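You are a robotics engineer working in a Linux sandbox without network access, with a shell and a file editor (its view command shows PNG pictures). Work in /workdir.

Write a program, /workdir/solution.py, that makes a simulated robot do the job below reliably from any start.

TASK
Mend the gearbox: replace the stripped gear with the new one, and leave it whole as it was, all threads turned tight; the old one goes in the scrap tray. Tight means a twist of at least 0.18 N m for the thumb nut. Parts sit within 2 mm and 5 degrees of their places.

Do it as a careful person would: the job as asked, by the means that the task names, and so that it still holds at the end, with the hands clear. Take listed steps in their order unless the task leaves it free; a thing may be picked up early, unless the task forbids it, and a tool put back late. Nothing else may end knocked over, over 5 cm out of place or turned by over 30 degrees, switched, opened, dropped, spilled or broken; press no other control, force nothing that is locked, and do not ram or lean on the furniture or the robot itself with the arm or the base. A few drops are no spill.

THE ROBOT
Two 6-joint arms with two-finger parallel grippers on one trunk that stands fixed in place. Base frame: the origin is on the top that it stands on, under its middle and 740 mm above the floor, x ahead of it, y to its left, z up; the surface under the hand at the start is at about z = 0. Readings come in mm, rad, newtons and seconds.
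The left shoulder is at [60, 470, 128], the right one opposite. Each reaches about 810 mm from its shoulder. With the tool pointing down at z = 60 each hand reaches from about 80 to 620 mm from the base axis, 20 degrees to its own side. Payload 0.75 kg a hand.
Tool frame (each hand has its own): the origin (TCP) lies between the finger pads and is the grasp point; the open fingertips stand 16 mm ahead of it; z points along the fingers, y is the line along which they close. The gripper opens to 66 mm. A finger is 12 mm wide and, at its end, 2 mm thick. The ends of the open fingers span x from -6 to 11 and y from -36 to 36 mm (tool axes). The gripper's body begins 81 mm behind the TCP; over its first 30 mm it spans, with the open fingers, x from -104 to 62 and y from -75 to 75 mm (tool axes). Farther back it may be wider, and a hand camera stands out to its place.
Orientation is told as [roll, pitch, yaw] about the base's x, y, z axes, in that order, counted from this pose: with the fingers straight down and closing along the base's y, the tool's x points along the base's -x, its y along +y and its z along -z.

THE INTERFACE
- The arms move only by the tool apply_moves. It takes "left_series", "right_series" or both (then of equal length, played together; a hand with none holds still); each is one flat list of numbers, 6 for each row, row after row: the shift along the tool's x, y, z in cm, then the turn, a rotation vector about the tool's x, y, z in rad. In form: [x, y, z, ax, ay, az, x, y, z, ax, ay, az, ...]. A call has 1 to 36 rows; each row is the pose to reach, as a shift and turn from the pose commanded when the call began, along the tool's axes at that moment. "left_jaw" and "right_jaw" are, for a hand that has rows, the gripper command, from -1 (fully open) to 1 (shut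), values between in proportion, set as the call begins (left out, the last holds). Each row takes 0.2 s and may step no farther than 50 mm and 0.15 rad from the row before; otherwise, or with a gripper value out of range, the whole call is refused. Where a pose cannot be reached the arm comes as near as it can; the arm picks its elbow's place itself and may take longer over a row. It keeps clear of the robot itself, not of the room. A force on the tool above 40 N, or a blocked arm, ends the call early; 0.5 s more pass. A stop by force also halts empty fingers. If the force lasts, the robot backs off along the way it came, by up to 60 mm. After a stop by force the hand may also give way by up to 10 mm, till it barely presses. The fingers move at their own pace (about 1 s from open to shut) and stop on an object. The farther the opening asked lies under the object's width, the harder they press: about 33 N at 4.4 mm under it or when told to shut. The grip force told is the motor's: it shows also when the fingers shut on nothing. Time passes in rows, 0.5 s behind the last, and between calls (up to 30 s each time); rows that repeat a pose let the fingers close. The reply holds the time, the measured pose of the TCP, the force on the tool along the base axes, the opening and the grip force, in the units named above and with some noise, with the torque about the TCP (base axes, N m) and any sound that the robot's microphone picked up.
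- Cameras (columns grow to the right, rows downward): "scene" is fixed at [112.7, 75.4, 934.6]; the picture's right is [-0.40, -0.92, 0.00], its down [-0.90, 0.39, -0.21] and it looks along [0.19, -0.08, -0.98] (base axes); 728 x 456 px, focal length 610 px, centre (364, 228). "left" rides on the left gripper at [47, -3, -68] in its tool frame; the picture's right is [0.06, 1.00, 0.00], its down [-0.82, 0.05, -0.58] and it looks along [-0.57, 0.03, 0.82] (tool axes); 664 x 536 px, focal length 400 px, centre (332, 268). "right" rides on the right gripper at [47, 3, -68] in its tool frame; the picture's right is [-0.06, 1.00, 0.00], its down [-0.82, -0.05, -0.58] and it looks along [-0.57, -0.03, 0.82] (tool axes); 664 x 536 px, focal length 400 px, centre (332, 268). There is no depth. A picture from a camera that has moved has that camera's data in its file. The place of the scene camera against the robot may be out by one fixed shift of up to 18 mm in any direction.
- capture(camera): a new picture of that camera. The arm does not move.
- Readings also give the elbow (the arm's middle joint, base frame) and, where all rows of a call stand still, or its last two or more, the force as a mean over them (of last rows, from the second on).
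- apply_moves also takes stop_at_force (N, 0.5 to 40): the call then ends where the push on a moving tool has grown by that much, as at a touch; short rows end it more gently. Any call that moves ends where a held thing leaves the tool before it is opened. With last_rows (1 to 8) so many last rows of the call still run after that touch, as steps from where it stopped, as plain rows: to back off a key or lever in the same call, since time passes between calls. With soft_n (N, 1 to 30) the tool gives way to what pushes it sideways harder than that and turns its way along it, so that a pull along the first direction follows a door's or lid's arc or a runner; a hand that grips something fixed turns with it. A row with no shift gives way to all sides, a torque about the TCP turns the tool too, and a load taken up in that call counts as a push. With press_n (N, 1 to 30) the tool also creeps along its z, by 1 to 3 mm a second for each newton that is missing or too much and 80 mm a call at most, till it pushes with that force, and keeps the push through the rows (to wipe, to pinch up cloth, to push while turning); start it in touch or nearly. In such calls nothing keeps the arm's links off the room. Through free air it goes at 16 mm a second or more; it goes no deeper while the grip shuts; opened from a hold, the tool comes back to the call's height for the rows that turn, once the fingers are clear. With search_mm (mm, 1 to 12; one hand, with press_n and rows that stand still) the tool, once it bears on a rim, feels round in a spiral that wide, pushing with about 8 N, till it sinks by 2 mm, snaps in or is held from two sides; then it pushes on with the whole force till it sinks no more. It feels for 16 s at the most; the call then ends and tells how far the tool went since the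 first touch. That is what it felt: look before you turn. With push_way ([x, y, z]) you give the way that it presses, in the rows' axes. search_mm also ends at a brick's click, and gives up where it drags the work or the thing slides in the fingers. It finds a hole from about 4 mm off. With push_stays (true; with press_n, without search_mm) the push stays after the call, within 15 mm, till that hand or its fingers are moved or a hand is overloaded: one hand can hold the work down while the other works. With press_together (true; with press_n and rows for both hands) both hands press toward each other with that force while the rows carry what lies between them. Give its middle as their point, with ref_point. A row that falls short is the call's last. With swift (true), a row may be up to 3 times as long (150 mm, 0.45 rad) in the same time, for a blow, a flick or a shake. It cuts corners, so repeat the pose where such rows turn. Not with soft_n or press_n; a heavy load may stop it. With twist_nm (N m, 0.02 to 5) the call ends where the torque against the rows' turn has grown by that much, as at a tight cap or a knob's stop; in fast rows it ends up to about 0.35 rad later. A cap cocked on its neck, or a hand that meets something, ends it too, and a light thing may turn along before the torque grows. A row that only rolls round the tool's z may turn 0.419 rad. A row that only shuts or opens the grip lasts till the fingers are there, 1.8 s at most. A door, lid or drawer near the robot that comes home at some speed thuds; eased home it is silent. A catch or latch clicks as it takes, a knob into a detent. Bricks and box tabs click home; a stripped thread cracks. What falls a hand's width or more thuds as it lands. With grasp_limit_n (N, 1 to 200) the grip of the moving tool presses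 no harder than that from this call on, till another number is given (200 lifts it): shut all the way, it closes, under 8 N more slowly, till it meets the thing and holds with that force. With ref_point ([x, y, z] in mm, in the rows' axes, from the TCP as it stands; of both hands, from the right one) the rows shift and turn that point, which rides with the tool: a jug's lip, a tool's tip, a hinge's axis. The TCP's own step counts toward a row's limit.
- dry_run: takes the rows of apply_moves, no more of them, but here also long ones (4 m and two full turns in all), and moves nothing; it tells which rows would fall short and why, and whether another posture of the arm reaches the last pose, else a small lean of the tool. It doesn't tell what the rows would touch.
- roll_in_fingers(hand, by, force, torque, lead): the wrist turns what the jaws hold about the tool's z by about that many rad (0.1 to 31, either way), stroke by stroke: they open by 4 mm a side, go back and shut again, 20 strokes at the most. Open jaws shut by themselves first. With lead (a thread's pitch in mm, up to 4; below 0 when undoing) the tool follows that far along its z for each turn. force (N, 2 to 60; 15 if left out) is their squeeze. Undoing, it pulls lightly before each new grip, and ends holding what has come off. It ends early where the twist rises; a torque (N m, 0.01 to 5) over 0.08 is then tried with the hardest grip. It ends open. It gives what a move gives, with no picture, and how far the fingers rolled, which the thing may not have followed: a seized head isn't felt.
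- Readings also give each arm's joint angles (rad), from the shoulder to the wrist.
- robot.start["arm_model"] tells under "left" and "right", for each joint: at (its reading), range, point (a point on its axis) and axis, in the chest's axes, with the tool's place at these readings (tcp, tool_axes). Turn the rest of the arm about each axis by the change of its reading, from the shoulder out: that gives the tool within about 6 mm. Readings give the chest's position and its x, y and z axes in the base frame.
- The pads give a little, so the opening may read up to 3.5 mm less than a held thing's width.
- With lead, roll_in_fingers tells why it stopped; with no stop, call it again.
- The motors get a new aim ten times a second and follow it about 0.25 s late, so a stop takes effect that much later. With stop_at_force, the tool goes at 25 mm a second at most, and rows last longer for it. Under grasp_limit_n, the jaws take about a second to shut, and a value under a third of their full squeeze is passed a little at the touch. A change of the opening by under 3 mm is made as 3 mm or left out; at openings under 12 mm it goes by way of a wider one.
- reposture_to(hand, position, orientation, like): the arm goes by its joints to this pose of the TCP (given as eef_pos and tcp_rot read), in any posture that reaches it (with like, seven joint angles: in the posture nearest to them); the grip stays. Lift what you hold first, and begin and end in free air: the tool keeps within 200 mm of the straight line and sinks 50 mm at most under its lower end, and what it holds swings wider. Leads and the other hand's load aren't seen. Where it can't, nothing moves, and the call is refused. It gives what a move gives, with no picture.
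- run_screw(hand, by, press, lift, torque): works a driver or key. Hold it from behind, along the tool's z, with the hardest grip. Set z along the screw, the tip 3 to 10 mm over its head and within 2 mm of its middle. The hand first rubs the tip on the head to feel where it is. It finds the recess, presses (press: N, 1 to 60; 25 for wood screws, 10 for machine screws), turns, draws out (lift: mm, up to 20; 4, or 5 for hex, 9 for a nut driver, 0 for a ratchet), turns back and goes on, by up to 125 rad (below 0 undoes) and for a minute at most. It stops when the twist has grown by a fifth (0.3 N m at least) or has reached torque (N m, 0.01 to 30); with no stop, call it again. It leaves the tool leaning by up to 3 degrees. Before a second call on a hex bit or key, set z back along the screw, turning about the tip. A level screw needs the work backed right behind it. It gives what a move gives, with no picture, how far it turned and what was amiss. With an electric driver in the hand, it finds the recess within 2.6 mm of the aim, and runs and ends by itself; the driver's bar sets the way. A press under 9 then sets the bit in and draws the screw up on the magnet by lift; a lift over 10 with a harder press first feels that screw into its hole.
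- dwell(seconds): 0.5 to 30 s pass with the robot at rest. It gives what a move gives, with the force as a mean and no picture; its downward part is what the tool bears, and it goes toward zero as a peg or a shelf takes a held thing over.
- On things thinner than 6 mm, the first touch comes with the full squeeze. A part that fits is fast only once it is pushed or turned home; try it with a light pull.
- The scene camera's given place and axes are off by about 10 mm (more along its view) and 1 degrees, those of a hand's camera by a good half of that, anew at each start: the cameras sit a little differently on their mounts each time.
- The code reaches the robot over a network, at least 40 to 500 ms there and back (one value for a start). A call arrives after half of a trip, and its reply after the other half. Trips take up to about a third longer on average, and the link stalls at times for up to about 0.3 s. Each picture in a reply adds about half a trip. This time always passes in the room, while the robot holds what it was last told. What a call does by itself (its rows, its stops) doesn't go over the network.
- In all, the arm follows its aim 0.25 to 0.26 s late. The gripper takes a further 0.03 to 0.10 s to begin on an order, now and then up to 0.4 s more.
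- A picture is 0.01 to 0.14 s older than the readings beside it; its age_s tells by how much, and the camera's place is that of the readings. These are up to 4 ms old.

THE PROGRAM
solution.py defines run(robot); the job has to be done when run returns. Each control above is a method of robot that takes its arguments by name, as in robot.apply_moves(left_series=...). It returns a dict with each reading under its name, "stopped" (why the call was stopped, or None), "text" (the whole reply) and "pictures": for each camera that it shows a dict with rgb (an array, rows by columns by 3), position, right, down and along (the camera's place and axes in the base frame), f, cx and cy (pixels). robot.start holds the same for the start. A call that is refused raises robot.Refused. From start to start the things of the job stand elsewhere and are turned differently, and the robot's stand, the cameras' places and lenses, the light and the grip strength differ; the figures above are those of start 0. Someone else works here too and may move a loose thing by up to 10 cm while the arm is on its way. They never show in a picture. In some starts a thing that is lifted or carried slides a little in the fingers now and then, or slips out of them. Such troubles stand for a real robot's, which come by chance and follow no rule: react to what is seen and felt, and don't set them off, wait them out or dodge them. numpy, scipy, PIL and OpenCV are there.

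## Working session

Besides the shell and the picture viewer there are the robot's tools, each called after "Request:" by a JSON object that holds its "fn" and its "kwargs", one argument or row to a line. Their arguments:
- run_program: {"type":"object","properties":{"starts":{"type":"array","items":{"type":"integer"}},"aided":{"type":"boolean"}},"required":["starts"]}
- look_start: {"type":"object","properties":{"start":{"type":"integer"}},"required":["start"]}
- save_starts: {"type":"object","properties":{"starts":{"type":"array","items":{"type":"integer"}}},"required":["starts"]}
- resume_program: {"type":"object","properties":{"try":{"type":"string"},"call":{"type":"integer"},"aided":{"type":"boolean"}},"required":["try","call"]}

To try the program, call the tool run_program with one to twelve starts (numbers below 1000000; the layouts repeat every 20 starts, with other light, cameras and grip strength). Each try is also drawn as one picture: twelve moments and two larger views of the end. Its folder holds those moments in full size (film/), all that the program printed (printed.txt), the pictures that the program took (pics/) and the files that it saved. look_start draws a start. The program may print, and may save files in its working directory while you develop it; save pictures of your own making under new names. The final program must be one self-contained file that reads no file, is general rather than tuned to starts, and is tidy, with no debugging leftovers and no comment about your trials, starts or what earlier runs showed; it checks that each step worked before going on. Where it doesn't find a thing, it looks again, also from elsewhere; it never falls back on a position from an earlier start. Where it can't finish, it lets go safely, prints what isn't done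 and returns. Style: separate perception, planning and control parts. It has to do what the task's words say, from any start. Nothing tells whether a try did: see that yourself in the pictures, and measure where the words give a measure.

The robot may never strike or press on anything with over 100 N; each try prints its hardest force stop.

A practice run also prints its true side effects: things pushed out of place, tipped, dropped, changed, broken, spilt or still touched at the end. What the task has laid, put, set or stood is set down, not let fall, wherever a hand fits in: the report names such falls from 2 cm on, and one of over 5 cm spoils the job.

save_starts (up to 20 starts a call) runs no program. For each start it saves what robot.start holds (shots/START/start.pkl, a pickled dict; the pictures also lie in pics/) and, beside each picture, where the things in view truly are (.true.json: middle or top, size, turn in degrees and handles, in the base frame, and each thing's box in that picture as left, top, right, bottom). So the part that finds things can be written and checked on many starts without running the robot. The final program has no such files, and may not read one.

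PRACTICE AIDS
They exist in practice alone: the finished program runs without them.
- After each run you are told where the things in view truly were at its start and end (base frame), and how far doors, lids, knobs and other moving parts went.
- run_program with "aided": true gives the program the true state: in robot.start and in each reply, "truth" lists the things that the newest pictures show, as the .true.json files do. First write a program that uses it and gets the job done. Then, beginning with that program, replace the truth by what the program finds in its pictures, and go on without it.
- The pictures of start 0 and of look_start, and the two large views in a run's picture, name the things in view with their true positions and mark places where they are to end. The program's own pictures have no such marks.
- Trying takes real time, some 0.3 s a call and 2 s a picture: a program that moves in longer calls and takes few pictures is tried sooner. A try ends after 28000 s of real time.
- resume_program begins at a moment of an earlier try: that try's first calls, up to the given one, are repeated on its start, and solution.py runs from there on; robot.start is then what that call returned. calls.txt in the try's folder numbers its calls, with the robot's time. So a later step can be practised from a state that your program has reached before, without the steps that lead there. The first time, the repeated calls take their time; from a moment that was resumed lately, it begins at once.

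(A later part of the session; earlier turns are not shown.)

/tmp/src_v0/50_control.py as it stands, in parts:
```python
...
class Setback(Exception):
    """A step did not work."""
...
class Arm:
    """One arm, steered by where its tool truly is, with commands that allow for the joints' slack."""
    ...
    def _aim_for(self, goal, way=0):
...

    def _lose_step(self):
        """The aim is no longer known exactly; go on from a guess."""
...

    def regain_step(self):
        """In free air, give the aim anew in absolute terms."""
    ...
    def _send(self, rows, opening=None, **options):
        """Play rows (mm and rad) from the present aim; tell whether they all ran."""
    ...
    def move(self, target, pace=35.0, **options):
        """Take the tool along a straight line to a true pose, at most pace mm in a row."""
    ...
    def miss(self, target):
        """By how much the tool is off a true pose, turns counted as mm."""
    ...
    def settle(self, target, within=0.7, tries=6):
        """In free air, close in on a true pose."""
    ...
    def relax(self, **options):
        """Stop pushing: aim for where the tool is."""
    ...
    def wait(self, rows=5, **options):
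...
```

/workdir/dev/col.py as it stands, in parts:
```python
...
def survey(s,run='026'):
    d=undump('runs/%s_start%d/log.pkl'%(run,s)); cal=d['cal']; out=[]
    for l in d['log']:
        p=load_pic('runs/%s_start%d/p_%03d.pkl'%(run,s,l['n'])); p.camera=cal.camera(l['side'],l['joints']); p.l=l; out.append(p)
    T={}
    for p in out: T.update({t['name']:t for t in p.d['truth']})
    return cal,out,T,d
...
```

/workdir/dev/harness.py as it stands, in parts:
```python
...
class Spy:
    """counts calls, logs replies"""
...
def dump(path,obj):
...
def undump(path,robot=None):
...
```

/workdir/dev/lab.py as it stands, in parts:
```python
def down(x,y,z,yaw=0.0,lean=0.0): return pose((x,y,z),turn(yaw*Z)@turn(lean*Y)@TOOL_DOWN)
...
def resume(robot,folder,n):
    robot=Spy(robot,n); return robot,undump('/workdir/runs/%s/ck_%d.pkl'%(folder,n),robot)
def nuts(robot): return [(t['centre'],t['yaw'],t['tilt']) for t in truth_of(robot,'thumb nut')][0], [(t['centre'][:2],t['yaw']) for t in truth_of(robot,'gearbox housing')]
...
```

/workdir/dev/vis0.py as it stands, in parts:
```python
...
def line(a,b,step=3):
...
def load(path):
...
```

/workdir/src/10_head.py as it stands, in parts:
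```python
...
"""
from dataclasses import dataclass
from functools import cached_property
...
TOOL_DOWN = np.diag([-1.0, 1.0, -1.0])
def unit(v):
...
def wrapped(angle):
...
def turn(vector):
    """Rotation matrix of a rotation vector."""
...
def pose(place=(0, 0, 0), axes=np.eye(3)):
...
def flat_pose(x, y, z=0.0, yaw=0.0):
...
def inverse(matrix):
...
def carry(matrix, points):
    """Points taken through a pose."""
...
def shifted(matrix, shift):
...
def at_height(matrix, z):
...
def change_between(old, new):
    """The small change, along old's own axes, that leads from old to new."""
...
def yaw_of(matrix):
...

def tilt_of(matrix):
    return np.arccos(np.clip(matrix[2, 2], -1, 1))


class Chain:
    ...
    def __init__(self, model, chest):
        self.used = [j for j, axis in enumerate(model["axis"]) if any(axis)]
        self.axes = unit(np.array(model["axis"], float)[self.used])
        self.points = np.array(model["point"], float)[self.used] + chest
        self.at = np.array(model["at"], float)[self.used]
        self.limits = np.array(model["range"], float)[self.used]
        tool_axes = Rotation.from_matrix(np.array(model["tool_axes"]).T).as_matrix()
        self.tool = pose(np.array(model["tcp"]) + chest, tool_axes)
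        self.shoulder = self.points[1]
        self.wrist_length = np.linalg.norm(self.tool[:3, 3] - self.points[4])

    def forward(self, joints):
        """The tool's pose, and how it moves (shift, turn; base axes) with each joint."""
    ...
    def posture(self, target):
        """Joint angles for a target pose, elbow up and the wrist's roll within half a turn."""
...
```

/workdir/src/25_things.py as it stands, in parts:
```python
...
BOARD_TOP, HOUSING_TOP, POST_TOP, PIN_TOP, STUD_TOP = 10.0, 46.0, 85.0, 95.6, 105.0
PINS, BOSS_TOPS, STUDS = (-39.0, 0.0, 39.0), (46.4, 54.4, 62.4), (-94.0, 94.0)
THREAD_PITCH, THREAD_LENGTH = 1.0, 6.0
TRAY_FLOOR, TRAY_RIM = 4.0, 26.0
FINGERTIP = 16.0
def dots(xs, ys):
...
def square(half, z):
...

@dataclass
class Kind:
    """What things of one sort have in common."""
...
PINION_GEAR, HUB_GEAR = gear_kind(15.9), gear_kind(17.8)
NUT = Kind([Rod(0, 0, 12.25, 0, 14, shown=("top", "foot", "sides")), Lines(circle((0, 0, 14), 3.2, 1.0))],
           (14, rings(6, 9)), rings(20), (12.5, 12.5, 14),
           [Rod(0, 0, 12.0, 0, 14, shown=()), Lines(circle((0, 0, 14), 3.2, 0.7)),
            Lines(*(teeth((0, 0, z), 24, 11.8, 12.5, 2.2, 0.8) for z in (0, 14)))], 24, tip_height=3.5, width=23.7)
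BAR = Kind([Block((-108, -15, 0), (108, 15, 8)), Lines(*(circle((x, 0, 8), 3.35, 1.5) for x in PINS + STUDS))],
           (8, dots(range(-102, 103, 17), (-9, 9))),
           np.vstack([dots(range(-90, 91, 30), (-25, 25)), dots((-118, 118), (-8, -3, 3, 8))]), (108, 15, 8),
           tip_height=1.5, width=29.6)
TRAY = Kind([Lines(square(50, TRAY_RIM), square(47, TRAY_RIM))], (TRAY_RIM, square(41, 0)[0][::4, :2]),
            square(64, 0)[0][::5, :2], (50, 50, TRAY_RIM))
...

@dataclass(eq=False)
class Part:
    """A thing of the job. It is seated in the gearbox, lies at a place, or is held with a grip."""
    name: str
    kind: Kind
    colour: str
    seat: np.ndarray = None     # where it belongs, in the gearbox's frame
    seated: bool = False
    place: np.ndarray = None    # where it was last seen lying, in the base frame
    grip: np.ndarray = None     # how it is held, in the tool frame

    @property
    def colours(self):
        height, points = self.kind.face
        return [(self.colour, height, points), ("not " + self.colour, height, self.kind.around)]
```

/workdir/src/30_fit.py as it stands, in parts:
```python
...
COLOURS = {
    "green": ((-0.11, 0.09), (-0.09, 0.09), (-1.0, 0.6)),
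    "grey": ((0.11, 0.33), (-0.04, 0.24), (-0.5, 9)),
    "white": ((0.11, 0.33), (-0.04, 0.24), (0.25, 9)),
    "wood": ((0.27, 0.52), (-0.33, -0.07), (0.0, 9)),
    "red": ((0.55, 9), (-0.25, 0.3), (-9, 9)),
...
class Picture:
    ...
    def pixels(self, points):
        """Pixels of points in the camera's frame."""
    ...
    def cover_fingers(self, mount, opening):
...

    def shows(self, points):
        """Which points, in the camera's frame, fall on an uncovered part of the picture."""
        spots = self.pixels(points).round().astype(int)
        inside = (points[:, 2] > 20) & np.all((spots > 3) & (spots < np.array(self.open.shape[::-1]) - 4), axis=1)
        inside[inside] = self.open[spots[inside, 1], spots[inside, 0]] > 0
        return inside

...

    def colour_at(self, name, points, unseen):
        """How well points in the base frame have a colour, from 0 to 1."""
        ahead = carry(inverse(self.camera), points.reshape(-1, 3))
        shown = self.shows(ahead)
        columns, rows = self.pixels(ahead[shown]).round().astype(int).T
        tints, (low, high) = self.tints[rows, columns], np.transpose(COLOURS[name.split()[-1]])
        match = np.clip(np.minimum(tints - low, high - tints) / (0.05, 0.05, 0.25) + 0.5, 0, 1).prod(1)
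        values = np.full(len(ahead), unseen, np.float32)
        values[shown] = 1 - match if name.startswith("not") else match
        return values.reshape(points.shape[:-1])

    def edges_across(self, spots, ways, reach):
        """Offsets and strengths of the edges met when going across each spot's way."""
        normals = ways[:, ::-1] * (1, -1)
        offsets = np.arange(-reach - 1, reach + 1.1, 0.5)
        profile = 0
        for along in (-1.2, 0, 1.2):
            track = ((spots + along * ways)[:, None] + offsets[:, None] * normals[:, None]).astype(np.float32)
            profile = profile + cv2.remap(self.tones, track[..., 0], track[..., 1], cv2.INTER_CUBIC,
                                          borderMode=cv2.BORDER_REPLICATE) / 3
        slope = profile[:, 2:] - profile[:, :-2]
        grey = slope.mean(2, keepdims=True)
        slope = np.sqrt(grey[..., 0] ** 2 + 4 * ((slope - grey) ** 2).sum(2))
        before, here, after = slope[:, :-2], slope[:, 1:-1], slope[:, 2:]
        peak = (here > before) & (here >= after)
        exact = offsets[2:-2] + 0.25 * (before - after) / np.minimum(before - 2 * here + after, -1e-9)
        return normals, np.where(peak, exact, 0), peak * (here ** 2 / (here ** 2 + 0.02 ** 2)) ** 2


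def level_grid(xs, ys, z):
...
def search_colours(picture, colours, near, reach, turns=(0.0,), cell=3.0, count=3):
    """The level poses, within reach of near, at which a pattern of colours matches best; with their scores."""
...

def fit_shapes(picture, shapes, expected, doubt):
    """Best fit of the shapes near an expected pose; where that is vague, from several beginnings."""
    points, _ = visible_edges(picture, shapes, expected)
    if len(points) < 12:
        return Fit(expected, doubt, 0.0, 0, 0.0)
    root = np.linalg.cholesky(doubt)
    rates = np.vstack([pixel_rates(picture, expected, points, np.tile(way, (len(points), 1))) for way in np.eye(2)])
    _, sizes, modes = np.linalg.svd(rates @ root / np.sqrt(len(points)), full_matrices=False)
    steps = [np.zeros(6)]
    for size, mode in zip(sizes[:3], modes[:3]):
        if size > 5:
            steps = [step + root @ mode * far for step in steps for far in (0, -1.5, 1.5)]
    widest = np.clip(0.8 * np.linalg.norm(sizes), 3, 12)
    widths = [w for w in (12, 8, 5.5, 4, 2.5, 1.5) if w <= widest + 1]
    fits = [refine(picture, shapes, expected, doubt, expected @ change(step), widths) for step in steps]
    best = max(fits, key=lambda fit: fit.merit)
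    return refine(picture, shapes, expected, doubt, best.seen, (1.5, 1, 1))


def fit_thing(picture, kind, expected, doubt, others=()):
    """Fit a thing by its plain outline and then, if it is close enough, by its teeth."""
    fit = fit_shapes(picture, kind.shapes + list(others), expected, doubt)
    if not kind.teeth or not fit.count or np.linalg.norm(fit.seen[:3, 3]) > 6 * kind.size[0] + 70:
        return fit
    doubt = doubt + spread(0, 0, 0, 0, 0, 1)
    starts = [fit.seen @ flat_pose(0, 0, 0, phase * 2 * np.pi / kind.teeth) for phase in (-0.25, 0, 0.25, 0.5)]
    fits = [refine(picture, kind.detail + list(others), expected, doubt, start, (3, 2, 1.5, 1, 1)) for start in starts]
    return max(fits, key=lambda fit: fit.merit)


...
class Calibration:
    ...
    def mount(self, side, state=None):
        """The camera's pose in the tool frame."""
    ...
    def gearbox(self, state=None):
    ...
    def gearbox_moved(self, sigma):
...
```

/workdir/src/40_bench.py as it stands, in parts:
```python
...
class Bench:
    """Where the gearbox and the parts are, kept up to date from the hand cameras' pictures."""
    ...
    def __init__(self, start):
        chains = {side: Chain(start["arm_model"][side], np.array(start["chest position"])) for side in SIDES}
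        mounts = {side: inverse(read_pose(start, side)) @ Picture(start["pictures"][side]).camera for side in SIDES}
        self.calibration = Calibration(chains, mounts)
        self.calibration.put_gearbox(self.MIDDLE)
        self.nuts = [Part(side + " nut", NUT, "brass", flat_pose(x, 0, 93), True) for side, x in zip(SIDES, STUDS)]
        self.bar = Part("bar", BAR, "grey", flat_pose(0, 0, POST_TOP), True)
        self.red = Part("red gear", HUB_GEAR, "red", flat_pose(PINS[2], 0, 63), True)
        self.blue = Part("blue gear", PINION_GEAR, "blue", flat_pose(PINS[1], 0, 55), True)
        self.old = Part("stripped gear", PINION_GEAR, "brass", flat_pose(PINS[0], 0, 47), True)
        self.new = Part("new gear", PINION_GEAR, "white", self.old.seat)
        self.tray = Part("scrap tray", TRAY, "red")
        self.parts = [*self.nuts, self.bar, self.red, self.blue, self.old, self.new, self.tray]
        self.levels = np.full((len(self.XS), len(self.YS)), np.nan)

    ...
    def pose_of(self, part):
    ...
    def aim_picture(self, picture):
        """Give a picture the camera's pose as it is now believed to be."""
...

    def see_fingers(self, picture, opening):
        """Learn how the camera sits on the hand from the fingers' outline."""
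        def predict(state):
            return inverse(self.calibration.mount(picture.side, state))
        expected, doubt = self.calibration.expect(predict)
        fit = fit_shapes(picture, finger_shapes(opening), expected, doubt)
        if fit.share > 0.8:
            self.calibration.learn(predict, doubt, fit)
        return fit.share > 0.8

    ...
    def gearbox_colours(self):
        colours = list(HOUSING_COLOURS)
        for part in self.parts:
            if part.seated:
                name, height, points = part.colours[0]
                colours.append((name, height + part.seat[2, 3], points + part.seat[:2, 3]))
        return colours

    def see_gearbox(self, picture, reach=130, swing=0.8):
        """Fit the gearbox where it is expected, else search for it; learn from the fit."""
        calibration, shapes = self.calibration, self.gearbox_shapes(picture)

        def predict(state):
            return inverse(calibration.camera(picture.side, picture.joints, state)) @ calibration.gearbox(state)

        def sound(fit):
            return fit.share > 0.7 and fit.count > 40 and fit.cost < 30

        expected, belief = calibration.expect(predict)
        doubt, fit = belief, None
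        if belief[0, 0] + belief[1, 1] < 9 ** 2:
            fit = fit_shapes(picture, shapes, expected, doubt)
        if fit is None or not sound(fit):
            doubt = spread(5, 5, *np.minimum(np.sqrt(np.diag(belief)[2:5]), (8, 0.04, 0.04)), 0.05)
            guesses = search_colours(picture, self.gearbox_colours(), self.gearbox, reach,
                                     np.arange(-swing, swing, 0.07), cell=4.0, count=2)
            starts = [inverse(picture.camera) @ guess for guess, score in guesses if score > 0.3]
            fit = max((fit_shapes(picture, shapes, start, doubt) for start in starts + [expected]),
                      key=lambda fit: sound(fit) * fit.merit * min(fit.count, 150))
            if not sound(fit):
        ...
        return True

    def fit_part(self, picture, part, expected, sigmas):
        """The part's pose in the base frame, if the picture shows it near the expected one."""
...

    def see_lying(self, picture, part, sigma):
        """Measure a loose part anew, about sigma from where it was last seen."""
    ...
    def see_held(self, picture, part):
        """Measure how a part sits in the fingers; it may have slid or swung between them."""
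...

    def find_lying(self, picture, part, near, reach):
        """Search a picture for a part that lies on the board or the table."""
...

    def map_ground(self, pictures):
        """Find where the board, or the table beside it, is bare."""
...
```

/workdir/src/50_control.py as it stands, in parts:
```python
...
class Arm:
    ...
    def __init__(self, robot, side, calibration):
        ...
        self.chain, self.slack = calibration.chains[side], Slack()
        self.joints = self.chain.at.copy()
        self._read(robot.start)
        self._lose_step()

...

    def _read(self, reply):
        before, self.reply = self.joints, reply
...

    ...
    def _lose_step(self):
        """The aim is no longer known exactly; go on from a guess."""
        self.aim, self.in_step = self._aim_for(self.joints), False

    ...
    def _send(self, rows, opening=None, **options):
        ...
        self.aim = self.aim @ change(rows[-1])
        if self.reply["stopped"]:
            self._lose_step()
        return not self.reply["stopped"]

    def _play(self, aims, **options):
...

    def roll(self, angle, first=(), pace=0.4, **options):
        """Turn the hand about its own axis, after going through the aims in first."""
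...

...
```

View /tmp/m.png

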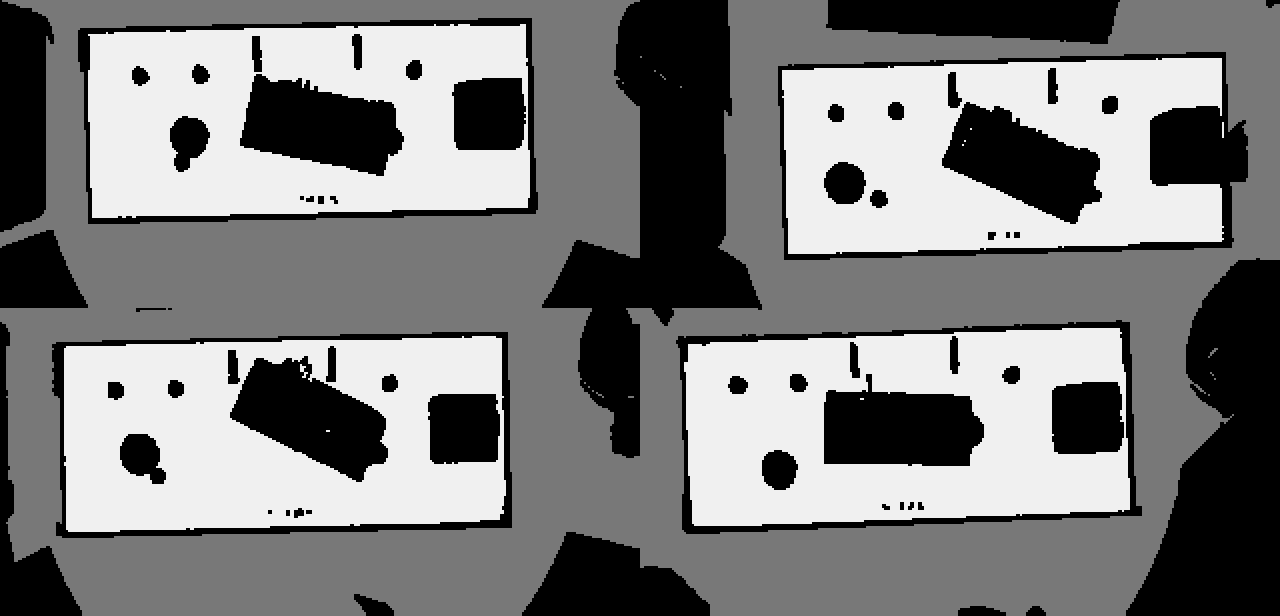

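```bash
cd /workdir; python3 - <<'EOF'
p='/workdir/src/30_fit.py'; s=open(p).read()
a=s.index('    def colour_at('); b=s.index('    def edges_across')
s=s[:a]+'''    def colour_at(self, name, points, unseen):
        """How well points in the base frame match a colour ("red", "not red", "red or blue"), from 0 to 1."""
        ahead = carry(inverse(self.camera), points.reshape(-1, 3))
        shown = self.shows(ahead)
        columns, rows = self.pixels(ahead[shown]).round().astype(int).T
        tints, match = self.tints[rows, columns], 0
        for low, high in (np.transpose(COLOURS[word]) for word in name.split() if word in COLOURS):
            inside = np.minimum(tints - low, high - tints) / (0.05, 0.05, 0.25) + 0.5
            match = np.maximum(match, np.clip(inside, 0, 1).prod(1))
        values = np.full(len(ahead), unseen, np.float32)
        values[shown] = 1 - match if name.startswith("not") else match
        return values.reshape(points.shape[:-1])

'''+s[b:]
open(p,'w').write(s)

p='/workdir/src/25_things.py'; s=open(p).read()
a=s.index('    grip: np.ndarray = None')
s=s[:a]+'''    grip: np.ndarray = None     # how it is held, in the tool frame
    lost: bool = False          # place only tells where to begin the search

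    @property
    def face(self):
        return (self.colour, *self.kind.face)

    def colours(self, ground):
        """Its pattern of colours when it lies on this ground."""
        return [self.face, (ground, self.kind.face[0], self.kind.around)]
'''
open(p,'w').write(s)

p='/workdir/src/40_bench.py'; s=open(p).read()
s=s.replace("part.colours[0]","part.face")
s=s.replace('''        self.new = Part("new gear", PINION_GEAR, "white", self.old.seat)
        self.tray = Part("scrap tray", TRAY, "red")''','''        self.new = Part("new gear", PINION_GEAR, "white", self.old.seat, place=self.MIDDLE, lost=True)
        self.tray = Part("scrap tray", TRAY, "red", place=self.MIDDLE, lost=True)''')
a=s.index('    def find_lying'); b=s.index('    def map_ground')
s=s[:a]+'''    def find_lying(self, pictures, part, reach):
        """Search pictures for a part that lies on the board or the table, within reach of its last place."""
        turns = (0.0,) if part.kind.teeth else np.arange(-np.pi / 2, np.pi / 2, 0.06)
        near = flat_pose(*part.place[:2, 3], BOARD_TOP, yaw_of(part.place))
        cell, lean = min(3.0, part.kind.size[1] / 6), 0.12 if part.kind.teeth else 0.03
        twins = [other.place[:2, 3] for other in self.parts if other is not part and other.colour == part.colour
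                 and other.place is not None and not other.lost]
        found = [(score - np.linalg.norm(guess[:3, 3] - picture.camera[:3, 3]) / 2000, guess, picture)
                 for picture in map(self.aim_picture, pictures)
                 for guess, score in search_colours(picture, part.colours("green or wood"), near, reach, turns, cell)
                 if score > 0.55 and guess[0, 3] < self.XS[-1] and not self.over_gearbox(guess)
                 and all(np.linalg.norm(twin - guess[:2, 3]) > 25 for twin in twins)]
        for _, guess, picture in sorted(found, key=lambda entry: -entry[0]):
            where = self.fit_part(picture, part, guess, (4, 4, 5, lean, lean, 0.05))
            if where is not None:
                part.place, part.lost = where, False
                return True
        return False

    def over_gearbox(self, where, margin=0.0):
        return bool(np.all(np.abs(carry(inverse(self.gearbox), where[:3, 3])[:2]) < np.array([113, 52]) + margin))

    def off_seat(self, part, where):
        """How far the farthest point of a part's underside is from where it belongs."""
        seat = self.gearbox @ part.seat
        rim = np.c_[dots((-1, 1), (-1, 1)) * part.kind.size[:2], np.zeros(4)]
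        if part.kind.teeth:
            where, rim = turned_like(where, seat), rim / np.sqrt(2)
        return np.linalg.norm(carry(where, rim) - carry(seat, rim), axis=1).max()

'''+s[b:]
open(p,'w').write(s)

p='/workdir/src/10_head.py'; s=open(p).read()
s=s.replace('''def tilt_of(matrix):''','''def turned_like(matrix, other):
    """A pose turned about its own z until it faces as the other does."""
    return matrix @ flat_pose(0, 0, 0, yaw_of(inverse(matrix) @ other))


def tilt_of(matrix):''')
s=s.replace('''        self.wrist_length =''','''        self.roll_way = np.sign(self.axes[5] @ self.tool[:3, 2])
        self.wrist_length =''')
open(p,'w').write(s)

p='/workdir/src/50_control.py'; s=open(p).read()
s=s.replace('''        self.joints = self.chain.at.copy()
''','''        self.joints = self.chain.at.copy()
        self.load = None        # the opening to be read while something is held
''')
s=s.replace('''        """The aim is no longer known exactly; go on from a guess."""
        self.aim, self.in_step = self._aim_for(self.joints), False''','''        """The aim is no longer known exactly; go on from a guess."""
        self.aim, self.in_step = self.chain.forward(self.joints)[0], False''')
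s=s.replace('''        if self.reply["stopped"]:
            self._lose_step()
        return not self.reply["stopped"]
''','''        stopped = self.reply["stopped"]
        if stopped or "out of reach" in self.reply["text"]:
            self._lose_step()
        if self.load and not self.holds(self.load):
            raise Setback("the part slipped out of the fingers")
        if stopped and "twist_nm" not in options:
            raise Setback(f"the {self.side} arm was stopped: {stopped}")
        return not stopped
''')
s=s.replace('''    def _read(self, reply):''','''    @property
    def twist(self):
        """The torque that resists a forward roll of the tool."""
        return -float(self.tool[:3, 2] @ self.reply[self.side + "_ft_torque"])

    @property
    def roll_angle(self):
        return self.joints[5] * self.chain.roll_way

    def holds(self, width):
        return abs(self.opening - width) < 4

    def rolled(self, target, angle):
        """A target pose, turned about its own z until the wrist stands at this angle."""
        joints = self.calibration.joints(self.side, target)
        return target @ flat_pose(0, 0, 0, angle - joints[5] * self.chain.roll_way)

    def _read(self, reply):''')
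a=s.index('    def roll(self')
s=s[:a]+'''    def grasp(self, width):
        self.relax()
        self.wait(4, opening=0)
        if not self.holds(width):
            raise Setback(f"the fingers closed to {self.opening:.1f} mm, not to {width:.1f} mm")
        self.load = width

    def release(self, opening):
        self.load = None
        if self.in_step:
            self.relax()
        self.wait(3, opening=opening)
        if not self.in_step:
            self.regain_step()

    def roll(self, angle, advance=0.0, **options):
        """Turn the hand about its own axis and advance it along that axis; tell whether it turned all the way."""
        count = int(np.ceil(abs(angle) / 0.4))
        rows = [np.r_[0, 0, advance, 0, 0, angle] * k / count for k in range(1, count + 1)]
        return self._send([np.r_[row[:5], wrapped(row[5])] for row in rows], **options)

    def look(self):
        picture = Picture(self.robot.capture(camera=self.side)["pictures"][self.side], self.side, self.joints)
        picture.camera = self.calibration.camera(self.side, self.joints)
        picture.cover_fingers(self.calibration.mount(self.side), self.opening)
        return picture
'''
open(p,'w').write(s)
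EOF
cat > src/60_plan.py <<'EOF'


# =====================================================================
# Planning
# =====================================================================

CLEAR_HEIGHT = 122.0            # whatever is above this passes over the gearbox
ANY_TURN = np.arange(16) * np.pi / 8


def grip_for(kind, lean):
    """A part's pose in the tool frame when the hand leans this much about its closing line."""
    height = kind.tip_height + 7 * (np.cos(lean) + abs(np.sin(lean)))
    return inverse(pose(height * Z, turn(lean * Y) @ TOOL_DOWN) @ pose((7 - FINGERTIP) * Z))


def holding(part, where, grip, like):
    """The tool's pose that has a part at where. A round part leaves the tool facing as like does."""
    return (turned_like(where, like @ grip) if part.kind.teeth else where) @ inverse(grip)


def hang(tool, part=None, grip=None):
    """How far the fingertips, or the part held with this grip, reach below the TCP."""
    if grip is None:
        return FINGERTIP
    corners = np.c_[dots((-1, 1), (-1, 1)) * part.kind.size[:2], np.zeros(4)]
    return max(FINGERTIP, tool[2, 3] - carry(tool @ grip, corners)[:, 2].min())


class Planner:
    """Chooses hands, grasps, viewpoints and spots, by a cost that grows near the limits of reach and room."""
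    TOO_HARD = 100.0
    GEARBOX_POINTS = np.vstack([
        np.c_[dots(range(-110, 111, 20), (-52, 52)), np.full(24, HOUSING_TOP)],
        np.c_[dots((-113, 113), range(-40, 41, 20)), np.full(10, HOUSING_TOP)],
        [(-39, 65, 50), (-39, 85, 50), (134, 0, 44)], [(x, 0, PIN_TOP) for x in PINS],
        [(x, 0, z) for x in STUDS for z in (65, POST_TOP, STUD_TOP + 2)]])

    def __init__(self, bench):
        self.bench, self.chains = bench, bench.calibration.chains

    def strain(self, side, tool):
        chain = self.chains[side]
        stretch = chain.stretch(tool)
        if stretch > 600:
            return np.inf
        joints = chain.posture(tool)
        if np.any(joints < chain.limits[:, 0] + 0.12) or np.any(joints > chain.limits[:, 1] - 0.12):
            return np.inf
        return (max(stretch - 555, 0) / 12) ** 2 + (max(260 - stretch, 0) / 20) ** 2 + 0.15 * joints[5] ** 2

    def crowding(self, tool, part):
        """How deep the gearbox and the tray come into the room that the hand needs."""
        points = carry(self.bench.gearbox, self.GEARBOX_POINTS)
        if not self.bench.tray.lost:
            points = np.vstack([points, carry(self.bench.tray.place, square(50, TRAY_RIM)[0][::4])])
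        points = carry(inverse(tool), points)
        points[:, 1] = np.abs(points[:, 1])
        gap, wide = part.kind.width / 2 - 2, part.kind.width / 2 + 10
        boxes = [((-110, -99, -250), (68, 81, -73)), ((22, -99, -100), (76, 30, -47)),
                 ((-45, gap, -81), (28, wide + 36, -20)), ((-16, gap, -20), (16, wide + 15, 18))]
        return sum(max(np.minimum(points - low, high - points).min(1).max(), 0) for low, high in boxes)

    def best_tool(self, side, part, where, grip, turns):
        """Of the ways to have a part at where, turned about its own axis, the easiest: its cost and tool pose."""
        if part.kind.teeth:
            grip = turned_like(grip, pose(axes=TOOL_DOWN))
        options = []
        for angle in turns:
            tool = where @ flat_pose(0, 0, 0, angle) @ inverse(grip)
            above = at_height(tool, CLEAR_HEIGHT + hang(tool, part, grip))
            options.append((max(self.strain(side, tool), self.strain(side, above)) + self.crowding(tool, part), tool))
        return min(options, key=lambda option: option[0])

    def tool_at_seat(self, side, part, grip):
        turns = (0, np.pi) if part.kind.teeth else (0,)
        return self.best_tool(side, part, self.bench.gearbox @ part.seat, grip, turns)

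    def tool_at_tray(self, side, part, grip):
        return self.best_tool(side, part, flat_pose(*self.bench.tray.place[:2, 3], BOARD_TOP + TRAY_FLOOR), grip, ANY_TURN)

    def tool_at_part(self, side, part, grip):
        if part.seated:
            return self.tool_at_seat(side, part, grip)
        return self.best_tool(side, part, part.place, grip, ANY_TURN if part.kind.teeth else (0,))

    def choose_grasp(self, part, tool_at_goal=None):
        """The hand and grip to fetch a part with, and the hand that takes it on to its goal (maybe the same)."""
        leans = (0,) if part.kind is NUT and (part.seated or tool_at_goal) else (0, -0.15, 0.15, -0.3, 0.3)
        flips = (0,) if part.kind.teeth else (0, np.pi)
        ways = [(side, grip_for(part.kind, lean) @ flat_pose(0, 0, 0, flip), (lean / 0.1) ** 2)
                for side in SIDES for lean in leans for flip in flips]
        fetch = np.array([cost + self.tool_at_part(side, part, grip)[0] for side, grip, cost in ways])
        first = last = fetch.argmin()
        if tool_at_goal:
            bring = np.array([tool_at_goal(side, part, grip)[0] for side, grip, _ in ways])
            relayed = bring + [cost for _, _, cost in ways]
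            last = relayed.argmin()
            if min(fetch + bring) < fetch[first] + relayed[last] + 8:
                first = last = (fetch + bring).argmin()
            if not bring[last] < self.TOO_HARD:
                raise Setback(f"no hand reaches the goal of the {part.name}")
        if not fetch[first] < self.TOO_HARD:
            raise Setback(f"no hand reaches the {part.name}")
        return ways[first][0], ways[first][1], ways[last][0], first == last

    def spots(self, part, sides, near):
        """Bare, level spots for a part, as poses; those first that suit these hands and lie near."""
        bench = self.bench
        grid = level_grid(bench.XS, bench.YS, 0.0)
        local = np.abs(carry(inverse(bench.gearbox), grid))
        bare = (local[..., 0] > 140) | (local[..., 1] > 60)
        for other in bench.parts:
            if other is not part and other.place is not None and not other.lost:
                offsets = np.abs(carry(inverse(other.place), grid + other.place[2, 3] * Z))
                bare &= np.any(offsets[..., :2] > np.maximum(np.add(other.kind.size[:2], 4), 24), axis=-1)
        cost = np.linalg.norm(grid[..., :2] - near[:2, 3], axis=-1) / 100 + 1.5 * (bench.levels == 0)
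        cost += (np.maximum(110 - np.hypot(np.maximum(local[..., 0] - 94, 0), local[..., 1]), 0) / 15) ** 2
        for side in sides:
            away = np.linalg.norm((grid - self.chains[side].shoulder)[..., :2], axis=-1)
            cost += (np.maximum(away - 440, 0) / 40) ** 2 + (np.maximum(280 - away, 0) / 30) ** 2
        cost[bench.XS < 150] = np.inf
        around = level_grid(*[np.arange(-126, 127, 3.0)] * 2, 0.0)
        found = []
        for yaw in (0.0,) if part.kind.teeth else yaw_of(near) + np.arange(-8, 8) * np.pi / 16:
            offsets = np.abs(around @ turn(yaw * Z))
            room = (np.linalg.norm(around, axis=-1) < max(part.kind.size[0] + 8, 32) if part.kind.teeth
                    else np.all(offsets[..., :2] < np.add(part.kind.size[:2], (10, 18)), axis=-1))
            fits = sum(cv2.erode((bare & (bench.levels == level)).astype(np.uint8), room.astype(np.uint8), borderValue=0)
                       for level in (0.0, BOARD_TOP))
            costs = np.where(fits, cost, np.inf) + 0.3 * abs(wrapped(yaw - yaw_of(near))) * (not part.kind.teeth)
            for _ in range(4):
                i, j = np.unravel_index(costs.argmin(), costs.shape)
                if np.isfinite(costs[i, j]):
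                    found.append((costs[i, j], flat_pose(bench.XS[i], bench.YS[j], bench.levels[i, j], yaw)))
                costs[max(i - 10, 0):i + 10, max(j - 10, 0):j + 10] = np.inf
        return sorted(found, key=lambda entry: entry[0])[:12]

    def choose_spot(self, side, part, near, next_side):
        """Where this hand lays the part that it holds, for next_side to take it up: the spot and the tool's pose."""
        options = []
        for cost, spot in self.spots(part, {side, next_side}, near):
            effort, tool = self.best_tool(side, part, spot, part.grip, ANY_TURN if part.kind.teeth else (0,))
            options.append((cost + effort, spot, tool))
        if not options or not min(option[0] for option in options) < self.TOO_HARD:
            raise Setback(f"there is no room to lay the {part.name} down")
        return min(options, key=lambda option: option[0])[1:]

    def viewpoint(self, side, point, distance, twist=0.0, ray=(-0.34, 0, 0.94)):
        """A tool pose whose camera has the point at this distance along a ray (tool axes), leaning as reach demands."""
        chain, camera = self.chains[side], self.bench.calibration.mount(side)[:3, 3]
        away = unit((point - chain.shoulder) * (1, 1, 0))
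        upright = turn((np.arctan2(away[1], away[0]) + twist) * Z) @ TOOL_DOWN
        for lean in np.arange(0, 0.9, 0.05):
            axes = turn(lean * np.cross(away, Z)) @ upright
            tool = pose(point - axes @ (camera + distance * np.array(ray)), axes)
            tool = at_height(tool, max(tool[2, 3], CLEAR_HEIGHT + 35))
            if chain.stretch(tool) < 565:
                break
        return tool

    def nearest_side(self, point):
        return min(SIDES, key=lambda side: np.linalg.norm(point - self.chains[side].shoulder))

    def rest_pose(self, side):
        return pose(self.chains[side].shoulder * (1, 0.8, 1) + (200, 0, 150), TOOL_DOWN)
EOF
cat > src/70_job.py <<'EOF'


# =====================================================================
# The job
# =====================================================================

class Hands:
    """What the hands can do with one part: look for it, pick it up, lay it down, fit it on."""
    SURVEY = {"right": ((320, -20, 10), (330, -200, 10)), "left": ((320, 60, 10), (300, 270, 10))}
    PECKS = ((0, 0), (0, 0), (0, 0), (1, 0), (-1, 0), (0, 1), (0, -1), (1.3, 1.3), (-1.3, -1.3), (1.3, -1.3), (-1.3, 1.3))

    def __init__(self, robot):
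        self.bench = Bench(robot.start)
        self.planner = Planner(self.bench)
        self.arms = {side: Arm(robot, side, self.bench.calibration) for side in SIDES}
        self.seat_known = {side: self.bench.see_fingers(Picture(robot.start["pictures"][side], side), arm.opening)
                           for side, arm in self.arms.items()}
        self.arm = self.arms["left"]

    @property
    def held(self):
        return next((part for part in self.bench.parts if part.grip is not None), None)

    def use(self, side):
        """Make this arm the working one, after the other has gone out of its way."""
        if self.arm.side != side:
            self.rest()
            self.arm = self.arms[side]
        return self.arm

    def rest(self):
        self.travel(self.planner.rest_pose(self.arm.side))

    def rise(self, pace=20):
        """Go straight up until the hand and its load are clear of the gearbox."""
        tool, part = self.arm.tool, self.held
        height = CLEAR_HEIGHT + hang(tool, part, part and part.grip)
        if tool[2, 3] < height - 6:
            self.arm.move(at_height(tool, height), pace, free=False)
        if not self.arm.in_step:
            self.arm.regain_step()

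    def travel(self, target, **options):
        """Go to a pose by a way that is clear of everything on the bench."""
        part = self.held
        height = CLEAR_HEIGHT + hang(target, part, part and part.grip)
        self.rise()
        self.arm.move(at_height(target, max(height, target[2, 3])), 45, rest=2, **options)
        if target[2, 3] < height:
            self.arm.move(target, 25, rest=2)

    def look_from(self, tool):
        self.travel(tool, opening=None if self.held else Arm.FULL_OPENING)
        picture = self.arm.look()
        if not self.seat_known[picture.side] and not self.held:
            self.seat_known[picture.side] = self.bench.see_fingers(picture.uncovered(), self.arm.opening)
        return self.bench.aim_picture(picture)

    def look_at(self, side, point, distance, twist=0.0):
        self.use(side)
        return self.look_from(self.planner.viewpoint(side, np.asarray(point, float), distance, twist))

    def survey(self):
        """Find the gearbox, calibrate both arms on it, and map the bench."""
        bench, pictures, found = self.bench, [], False
        for side, points in self.SURVEY.items():
            for point in points:
                pictures.append(self.look_at(side, point, 380))
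                found |= bench.see_gearbox(pictures[-1]) if found else bench.see_gearbox(pictures[-1], 260, np.pi)
            if not found:
                self.find_gearbox()
                found = True
            end, good = STUDS[SIDES.index(side)], 0
            for share, distance, twist in ((0, 260, 0), (0.5, 200, 1.1), (0.5, 200, -1.1), (0.8, 180, -2.3 * np.sign(end)),
                                           (0, 220, 0.5), (0, 220, -0.5), (0.5, 240, 1.7), (0.5, 240, -1.7)):
                if good < 4:
                    pictures.append(self.look_at(side, carry(bench.gearbox, (share * end, 0, 70)), distance, twist))
                    good += bench.see_gearbox(pictures[-1])
            if good < 3:
                raise Setback(f"the {side} camera does not make out the gearbox")
        bench.map_ground(pictures)
        for part in (bench.new, bench.tray):
            bench.find_lying(pictures, part, 450)

    def search_points(self, middle):
        """Points to look at: where a thing was, round about there, and then the whole bench."""
        middle = np.r_[middle[:2], BOARD_TOP]
        near = [(middle, 300, 0.0), (middle, 300, 1.5), (middle, 300, -1.5)]
        near += [(middle + 110 * way, 330, 0.0) for way in (Y, -X, -Y, X)]
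        return near + [(np.array([x, y, BOARD_TOP]), 380, 0.0) for y in (350, 180, 30, -30, -180, -350) for x in (220, 380)]

    def find_gearbox(self):
        for point, distance, twist in self.search_points(self.bench.gearbox[:3, 3]):
            side = self.arm.side if self.held else self.planner.nearest_side(point)
            if self.bench.see_gearbox(self.look_at(side, point, distance, twist), 300, np.pi):
                return
        raise Setback("the gearbox is not to be seen")

    def find(self, part):
        """Look for a lost part until it is seen."""
        for point, distance, twist in self.search_points(part.place[:3, 3]):
            picture = self.look_at(self.planner.nearest_side(point), point, distance, twist)
            if self.bench.find_lying([picture], part, np.linalg.norm(point[:2] - part.place[:2, 3]) + 200):
                return
        raise Setback(f"the {part.name} is not to be seen")

    def sight_gearbox(self, needed=True):
        """Measure the gearbox, and what is held, from where the hand is."""
        picture, part = self.arm.look(), self.held
        if part and not self.bench.see_held(picture, part) and needed:
            raise Setback(f"the {part.name} cannot be made out in the fingers")
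        before = self.bench.gearbox
        if not self.bench.see_gearbox(picture) and needed:
            self.find_gearbox()
            raise Setback("the gearbox was not where it had been")
        if np.abs(change_between(before, self.bench.gearbox) * (1, 1, 1, 100, 100, 100)).max() > 10:
            raise Setback("the gearbox has been moved")
        return picture

    def sight_part(self, part, sigma):
        """Measure a part that is to be picked up; search the picture if it is not where it was."""
        if part.seated:
            self.sight_gearbox()
            return
        picture, before = self.arm.look(), part.place
        if not (sigma < 5 and self.bench.see_lying(picture, part, sigma)) and not self.bench.find_lying([picture], part, 140):
            part.lost = True
            raise Setback(f"the {part.name} is not where it was")
        if np.linalg.norm(part.place[:3, 3] - before[:3, 3]) > 5 * sigma:
            raise Setback(f"the {part.name} has been moved")

    def close_in(self, part, grip, tool):
        """Bring the open fingers round a part, looking on the way down."""
        def grasp_pose(height):
            where = self.bench.pose_of(part)
            return shifted(holding(part, where, grip, tool), height * (where[:3, 2] if height < 50 else Z))

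        self.bench.calibration.gearbox_moved(1.0)
        self.travel(grasp_pose(60 if part.seated else 100), opening=part.kind.width + 20)
        self.sight_part(part, 6)
        self.arm.move(grasp_pose(28), 20, rest=2)
        self.sight_part(part, 2.5)
        self.arm.move(grasp_pose(0), 8)
        self.arm.settle(grasp_pose(0))
        if self.arm.miss(grasp_pose(0)) > 3:
            raise Setback(f"the fingers did not get round the {part.name}")

    def pick_up(self, part, side, grip):
        arm = self.use(side)
        self.close_in(part, grip, self.planner.tool_at_part(side, part, grip)[1])
        if part.seated and part.kind is NUT:
            self.unscrew(part)
        else:
            arm.grasp(part.kind.width)
        where = self.nut_pose if part.seated and part.kind is NUT else self.bench.pose_of(part)
        part.grip = inverse(arm.tool) @ where
        part.grip[1, 3] = 0
        was_seated, part.seated, part.place = part.seated, False, None
        self.rise(5 if was_seated else 15)
        self.bench.calibration.gearbox_moved(1.5 * was_seated)
        if not self.bench.see_held(arm.look(), part):
            raise Setback(f"the {part.name} cannot be made out in the fingers")

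    def let_go(self, part):
        """Open the fingers and note where the part then is."""
        part.place, part.grip = self.arm.tool @ part.grip, None
        self.arm.release(part.kind.width + 16)

    def lower_onto(self, part, where, tool):
        """Lower the held part from just above until it rests at where, let it go and draw back."""
        arm = self.arm
        target = holding(part, where, part.grip, tool)
        for depth in (3, 6, 9):
            arm.move(shifted(target, -depth * Z), 4, free=False)
            height = arm.tool[2, 3] - target[2, 3]
            if height > 1.8 - depth:
                break
        if height > 4.5:
            raise Setback(f"something is in the way under the {part.name}")
        self.let_go(part)
        arm.move(shifted(arm.tool, 45 * Z), 15, rest=2)
        if not self.bench.see_lying(arm.look(), part, 2.5):
            part.lost = True
            raise Setback(f"the {part.name} is not where it was laid")

    def lay_aside(self, part, next_side):
        spot, tool = self.planner.choose_spot(self.arm.side, part, self.arm.tool @ part.grip, next_side)
        self.travel(shifted(tool, 25 * Z))
        self.bench.see_held(self.arm.look(), part)
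        try:
            self.lower_onto(part, spot, tool)
        except Setback:
            self.bench.block(spot)
            raise

    def lay_in_tray(self, part):
        bench, side, tray = self.bench, self.arm.side, self.bench.tray
        sideways = 0.42 if side == "left" else -0.42
        picture = self.look_from(self.planner.viewpoint(side, tray.place[:3, 3], 270, ray=(-0.25, sideways, 0.87)))
        bench.find_lying([picture], tray, 140)
        tool = self.planner.tool_at_tray(side, part, part.grip)[1]
        self.travel(shifted(tool, 45 * Z))
        picture = self.arm.look()
        bench.see_held(picture, part)
        if not bench.see_lying(picture, tray, 3):
            tray.lost = True
            raise Setback("the scrap tray is not where it was")
        floor = flat_pose(*tray.place[:2, 3], tray.place[2, 3] + TRAY_FLOOR)
        self.arm.move(shifted(holding(part, floor, part.grip, tool), 12 * Z), 12)
        self.lower_onto(part, floor, tool)

    def fit_on(self, part):
        """Thread the held part onto its pin or studs and lower it as far as it goes by itself."""
        bench, arm = self.bench, self.arm
        entry = STUD_TOP if part.kind in (BAR, NUT) else PIN_TOP
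        bottom = part.seat[2, 3] + THREAD_LENGTH * (part.kind is NUT)
        cost, tool = self.planner.tool_at_seat(arm.side, part, part.grip)
        if not cost < self.planner.TOO_HARD:
            raise Setback(f"the {part.name} sits too askew in the fingers")

        def over(height, offset=(0, 0)):
            return holding(part, bench.gearbox @ shifted(at_height(part.seat, height), (*offset, 0)), part.grip, tool)

        def highest():
            ends = np.outer((-1, 1), X) * (STUDS[1] if part.kind is BAR else 0)
            return carry(arm.tool @ part.grip, ends)[:, 2].max()

        bench.calibration.gearbox_moved(1.0)
        self.travel(over(CLEAR_HEIGHT))
        self.sight_gearbox()
        for offset in self.PECKS:
            arm.move(over(entry + 4, offset), 8)
            arm.settle(over(entry + 4, offset), 1.0)
            self.sight_gearbox()
            arm.settle(over(entry + 4, offset), 0.5)
            arm.move(over(entry - 6, offset), 2, free=False)
            bench.calibration.gearbox_moved(0.5)
            self.sight_gearbox(needed=False)
            if highest() < entry - 3:
                break
            arm.move(shifted(arm.tool, 6 * Z), 4, free=False)
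        else:
            raise Setback(f"the {part.name} does not go on")
        arm.move(over(bottom - 2.5), 4, free=False)
        self.let_go(part)
        part.seated = True
        bench.calibration.gearbox_moved(1.0)
        if part.kind is not NUT:
            self.check_seat(part)
        part.place = None

    def check_seat(self, part):
        """Draw back from a part that has been fitted, and see that it sits."""
        bench = self.bench
        self.arm.move(shifted(self.arm.tool, 40 * Z), 15, rest=2)
        picture = self.sight_gearbox(needed=False)
        where = bench.fit_part(picture, part, bench.pose_of(part), (1, 1, 3, 0.02, 0.02, 0.01))
        if where is None or bench.off_seat(part, where) > 2.5:
            part.seated, part.lost = False, True
            raise Setback(f"the {part.name} does not sit in its place")

    # Threads. The wrist turns the nut in strokes, and between them the open fingers go back and are centred anew.

    STROKE = 2.9

    def regrip(self, nut, angle):
        """Take the nut on its stud with the wrist at this angle; tell how high it stands over its seat."""
        bench, arm, grip = self.bench, self.arm, grip_for(NUT, 0)
        if abs(angle - arm.roll_angle) > 0.1:
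            arm.roll(angle - arm.roll_angle)
        arm.wait(1)
        bench.calibration.gearbox_moved(1.0)
        picture = self.sight_gearbox(needed=False)
        seat = bench.pose_of(nut)
        height = np.clip(arm.tool[2, 3] - grip[2, 3] - seat[2, 3], 0, THREAD_LENGTH)
        where = bench.fit_part(picture, nut, shifted(seat, height * Z), (1.5, 1.5, 2.5, 0.01, 0.01, 0.01))
        if where is None:
            raise Setback(f"the {nut.name} cannot be made out on its stud")
        self.nut_pose = pose(where[:3, 3], seat[:3, :3])
        arm.settle(holding(nut, self.nut_pose, grip, arm.tool))
        arm.grasp(NUT.width)
        return where[2, 3] - seat[2, 3]

    def unscrew(self, nut):
        """Turn the nut until it is well off its thread; the fingers end shut on it."""
        spare = 0
        for _ in range(16):
            spare += self.regrip(nut, self.STROKE) > THREAD_LENGTH - 1.3
            self.arm.roll(-2 * self.STROKE)
            if spare == 2:
                self.nut_pose = at_height(self.nut_pose, nut.seat[2, 3] + THREAD_LENGTH)
                return
            self.arm.release(NUT.width + 11)
        raise Setback(f"the {nut.name} does not come loose")

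    def screw_down(self, nut):
        """Turn a nut that stands on its stud down to its seat, and tighten it."""
        arm, heights = self.arm, []
        for _ in range(16):
            heights.append(self.regrip(nut, -self.STROKE))
            if len(heights) > 3 and heights[-1] > max(heights[-4] - 1.0, 1.0):
                break
            seated = not arm.roll(2 * self.STROKE, advance=1.5 * THREAD_PITCH, twist_nm=0.12)
            arm.release(NUT.width + 11)
            if (seated and heights[-1] < 2.0) or heights[-1] < 0:
                if self.tighten(nut) > 0.2:
                    return
        raise Setback(f"the {nut.name} does not turn tight")

    def tighten(self, nut):
        """Turn the seated nut on in small steps; tell the twist that it took, less the wrist's own friction."""
        arm = self.arm

        def twist_after_step():
            arm.roll(0.05)
            return arm.twist

        arm.roll(-self.STROKE - arm.roll_angle)
        friction = np.mean([twist_after_step() for _ in range(6)][1:])
        height = self.regrip(nut, arm.roll_angle)
        twists, best = [0.0] * 3, 0.0
        while best < 0.27 and len(twists) < 33:
            twists.append(twist_after_step() - friction)
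            best = max(best, np.mean(twists[-3:]))
        arm.release(NUT.width + 16)
        return best if height < 1.0 else 0.0


class Job(Hands):
    """The steps in their order. Each is tried again from whatever state a setback has left."""

    def recover(self):
        """Get the working hand into free air, and note what has become of its load."""
        arm, part = self.arm, self.held
        if part and not arm.holds(part.kind.width):
            part.place, part.grip, part.lost = arm.tool @ part.grip, None, True
        if not self.held:
            arm.load = None
            arm.wait(3, opening=max(arm.opening + 12, 36))
        self.rise(8)
        self.bench.calibration.gearbox_moved(3.0)

    def persist(self, step, *arguments, tries=7):
        for attempt in range(tries):
            try:
                if attempt:
                    self.recover()
                return step(*arguments)
            except Setback as setback:
                print(f"Setback: {setback}.")
                last = setback
        raise last

    def fetch(self, part, tool_at_goal=None):
        """Get a part into the hand that can take it to its goal, by way of a spot that both reach if need be."""
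        if part.grip is not None:
            self.lay_aside(part, self.arm.side)
        for _ in range(3):
            if part.lost:
                self.find(part)
            side, grip, next_side, direct = self.planner.choose_grasp(part, tool_at_goal)
            self.pick_up(part, side, grip)
            if direct:
                return
            self.lay_aside(part, next_side)
        raise Setback(f"the {part.name} cannot be passed on")

    def take_out(self, part):
        if part.lost:
            self.find(part)
        if part.grip is None and (part.seated or self.bench.over_gearbox(part.place, part.kind.size[1])):
            self.fetch(part)
        if part.grip is not None:
            self.lay_aside(part, self.arm.side)

    def scrap(self, part):
        if self.bench.tray.lost:
            if part.grip is not None:
                self.lay_aside(part, self.arm.side)
            self.find(self.bench.tray)
        self.fetch(part, self.planner.tool_at_tray)
        self.lay_in_tray(part)

    def put_in(self, part):
        if not part.seated:
            self.fetch(part, self.planner.tool_at_seat)
            self.fit_on(part)
        elif part.kind is NUT:
            side, grip, _, _ = self.planner.choose_grasp(part)
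            self.use(side)
            self.close_in(part, grip, self.planner.tool_at_part(side, part, grip)[1])
        if part.kind is NUT:
            self.screw_down(part)

    def steps(self):
        bench = self.bench
        yield "look the bench over", self.survey, ()
        for part in (*bench.nuts, bench.bar, bench.red, bench.blue):
            yield f"take the {part.name} off", self.take_out, (part,)
        yield "put the stripped gear in the scrap tray", self.scrap, (bench.old,)
        for part in (bench.new, bench.blue, bench.red, bench.bar, *bench.nuts):
            yield f"fit the {part.name}", self.put_in, (part,)

    def run(self):
        steps = list(self.steps())
        for done, (_, step, arguments) in enumerate(steps):
            try:
                self.persist(step, *arguments)
            except Setback:
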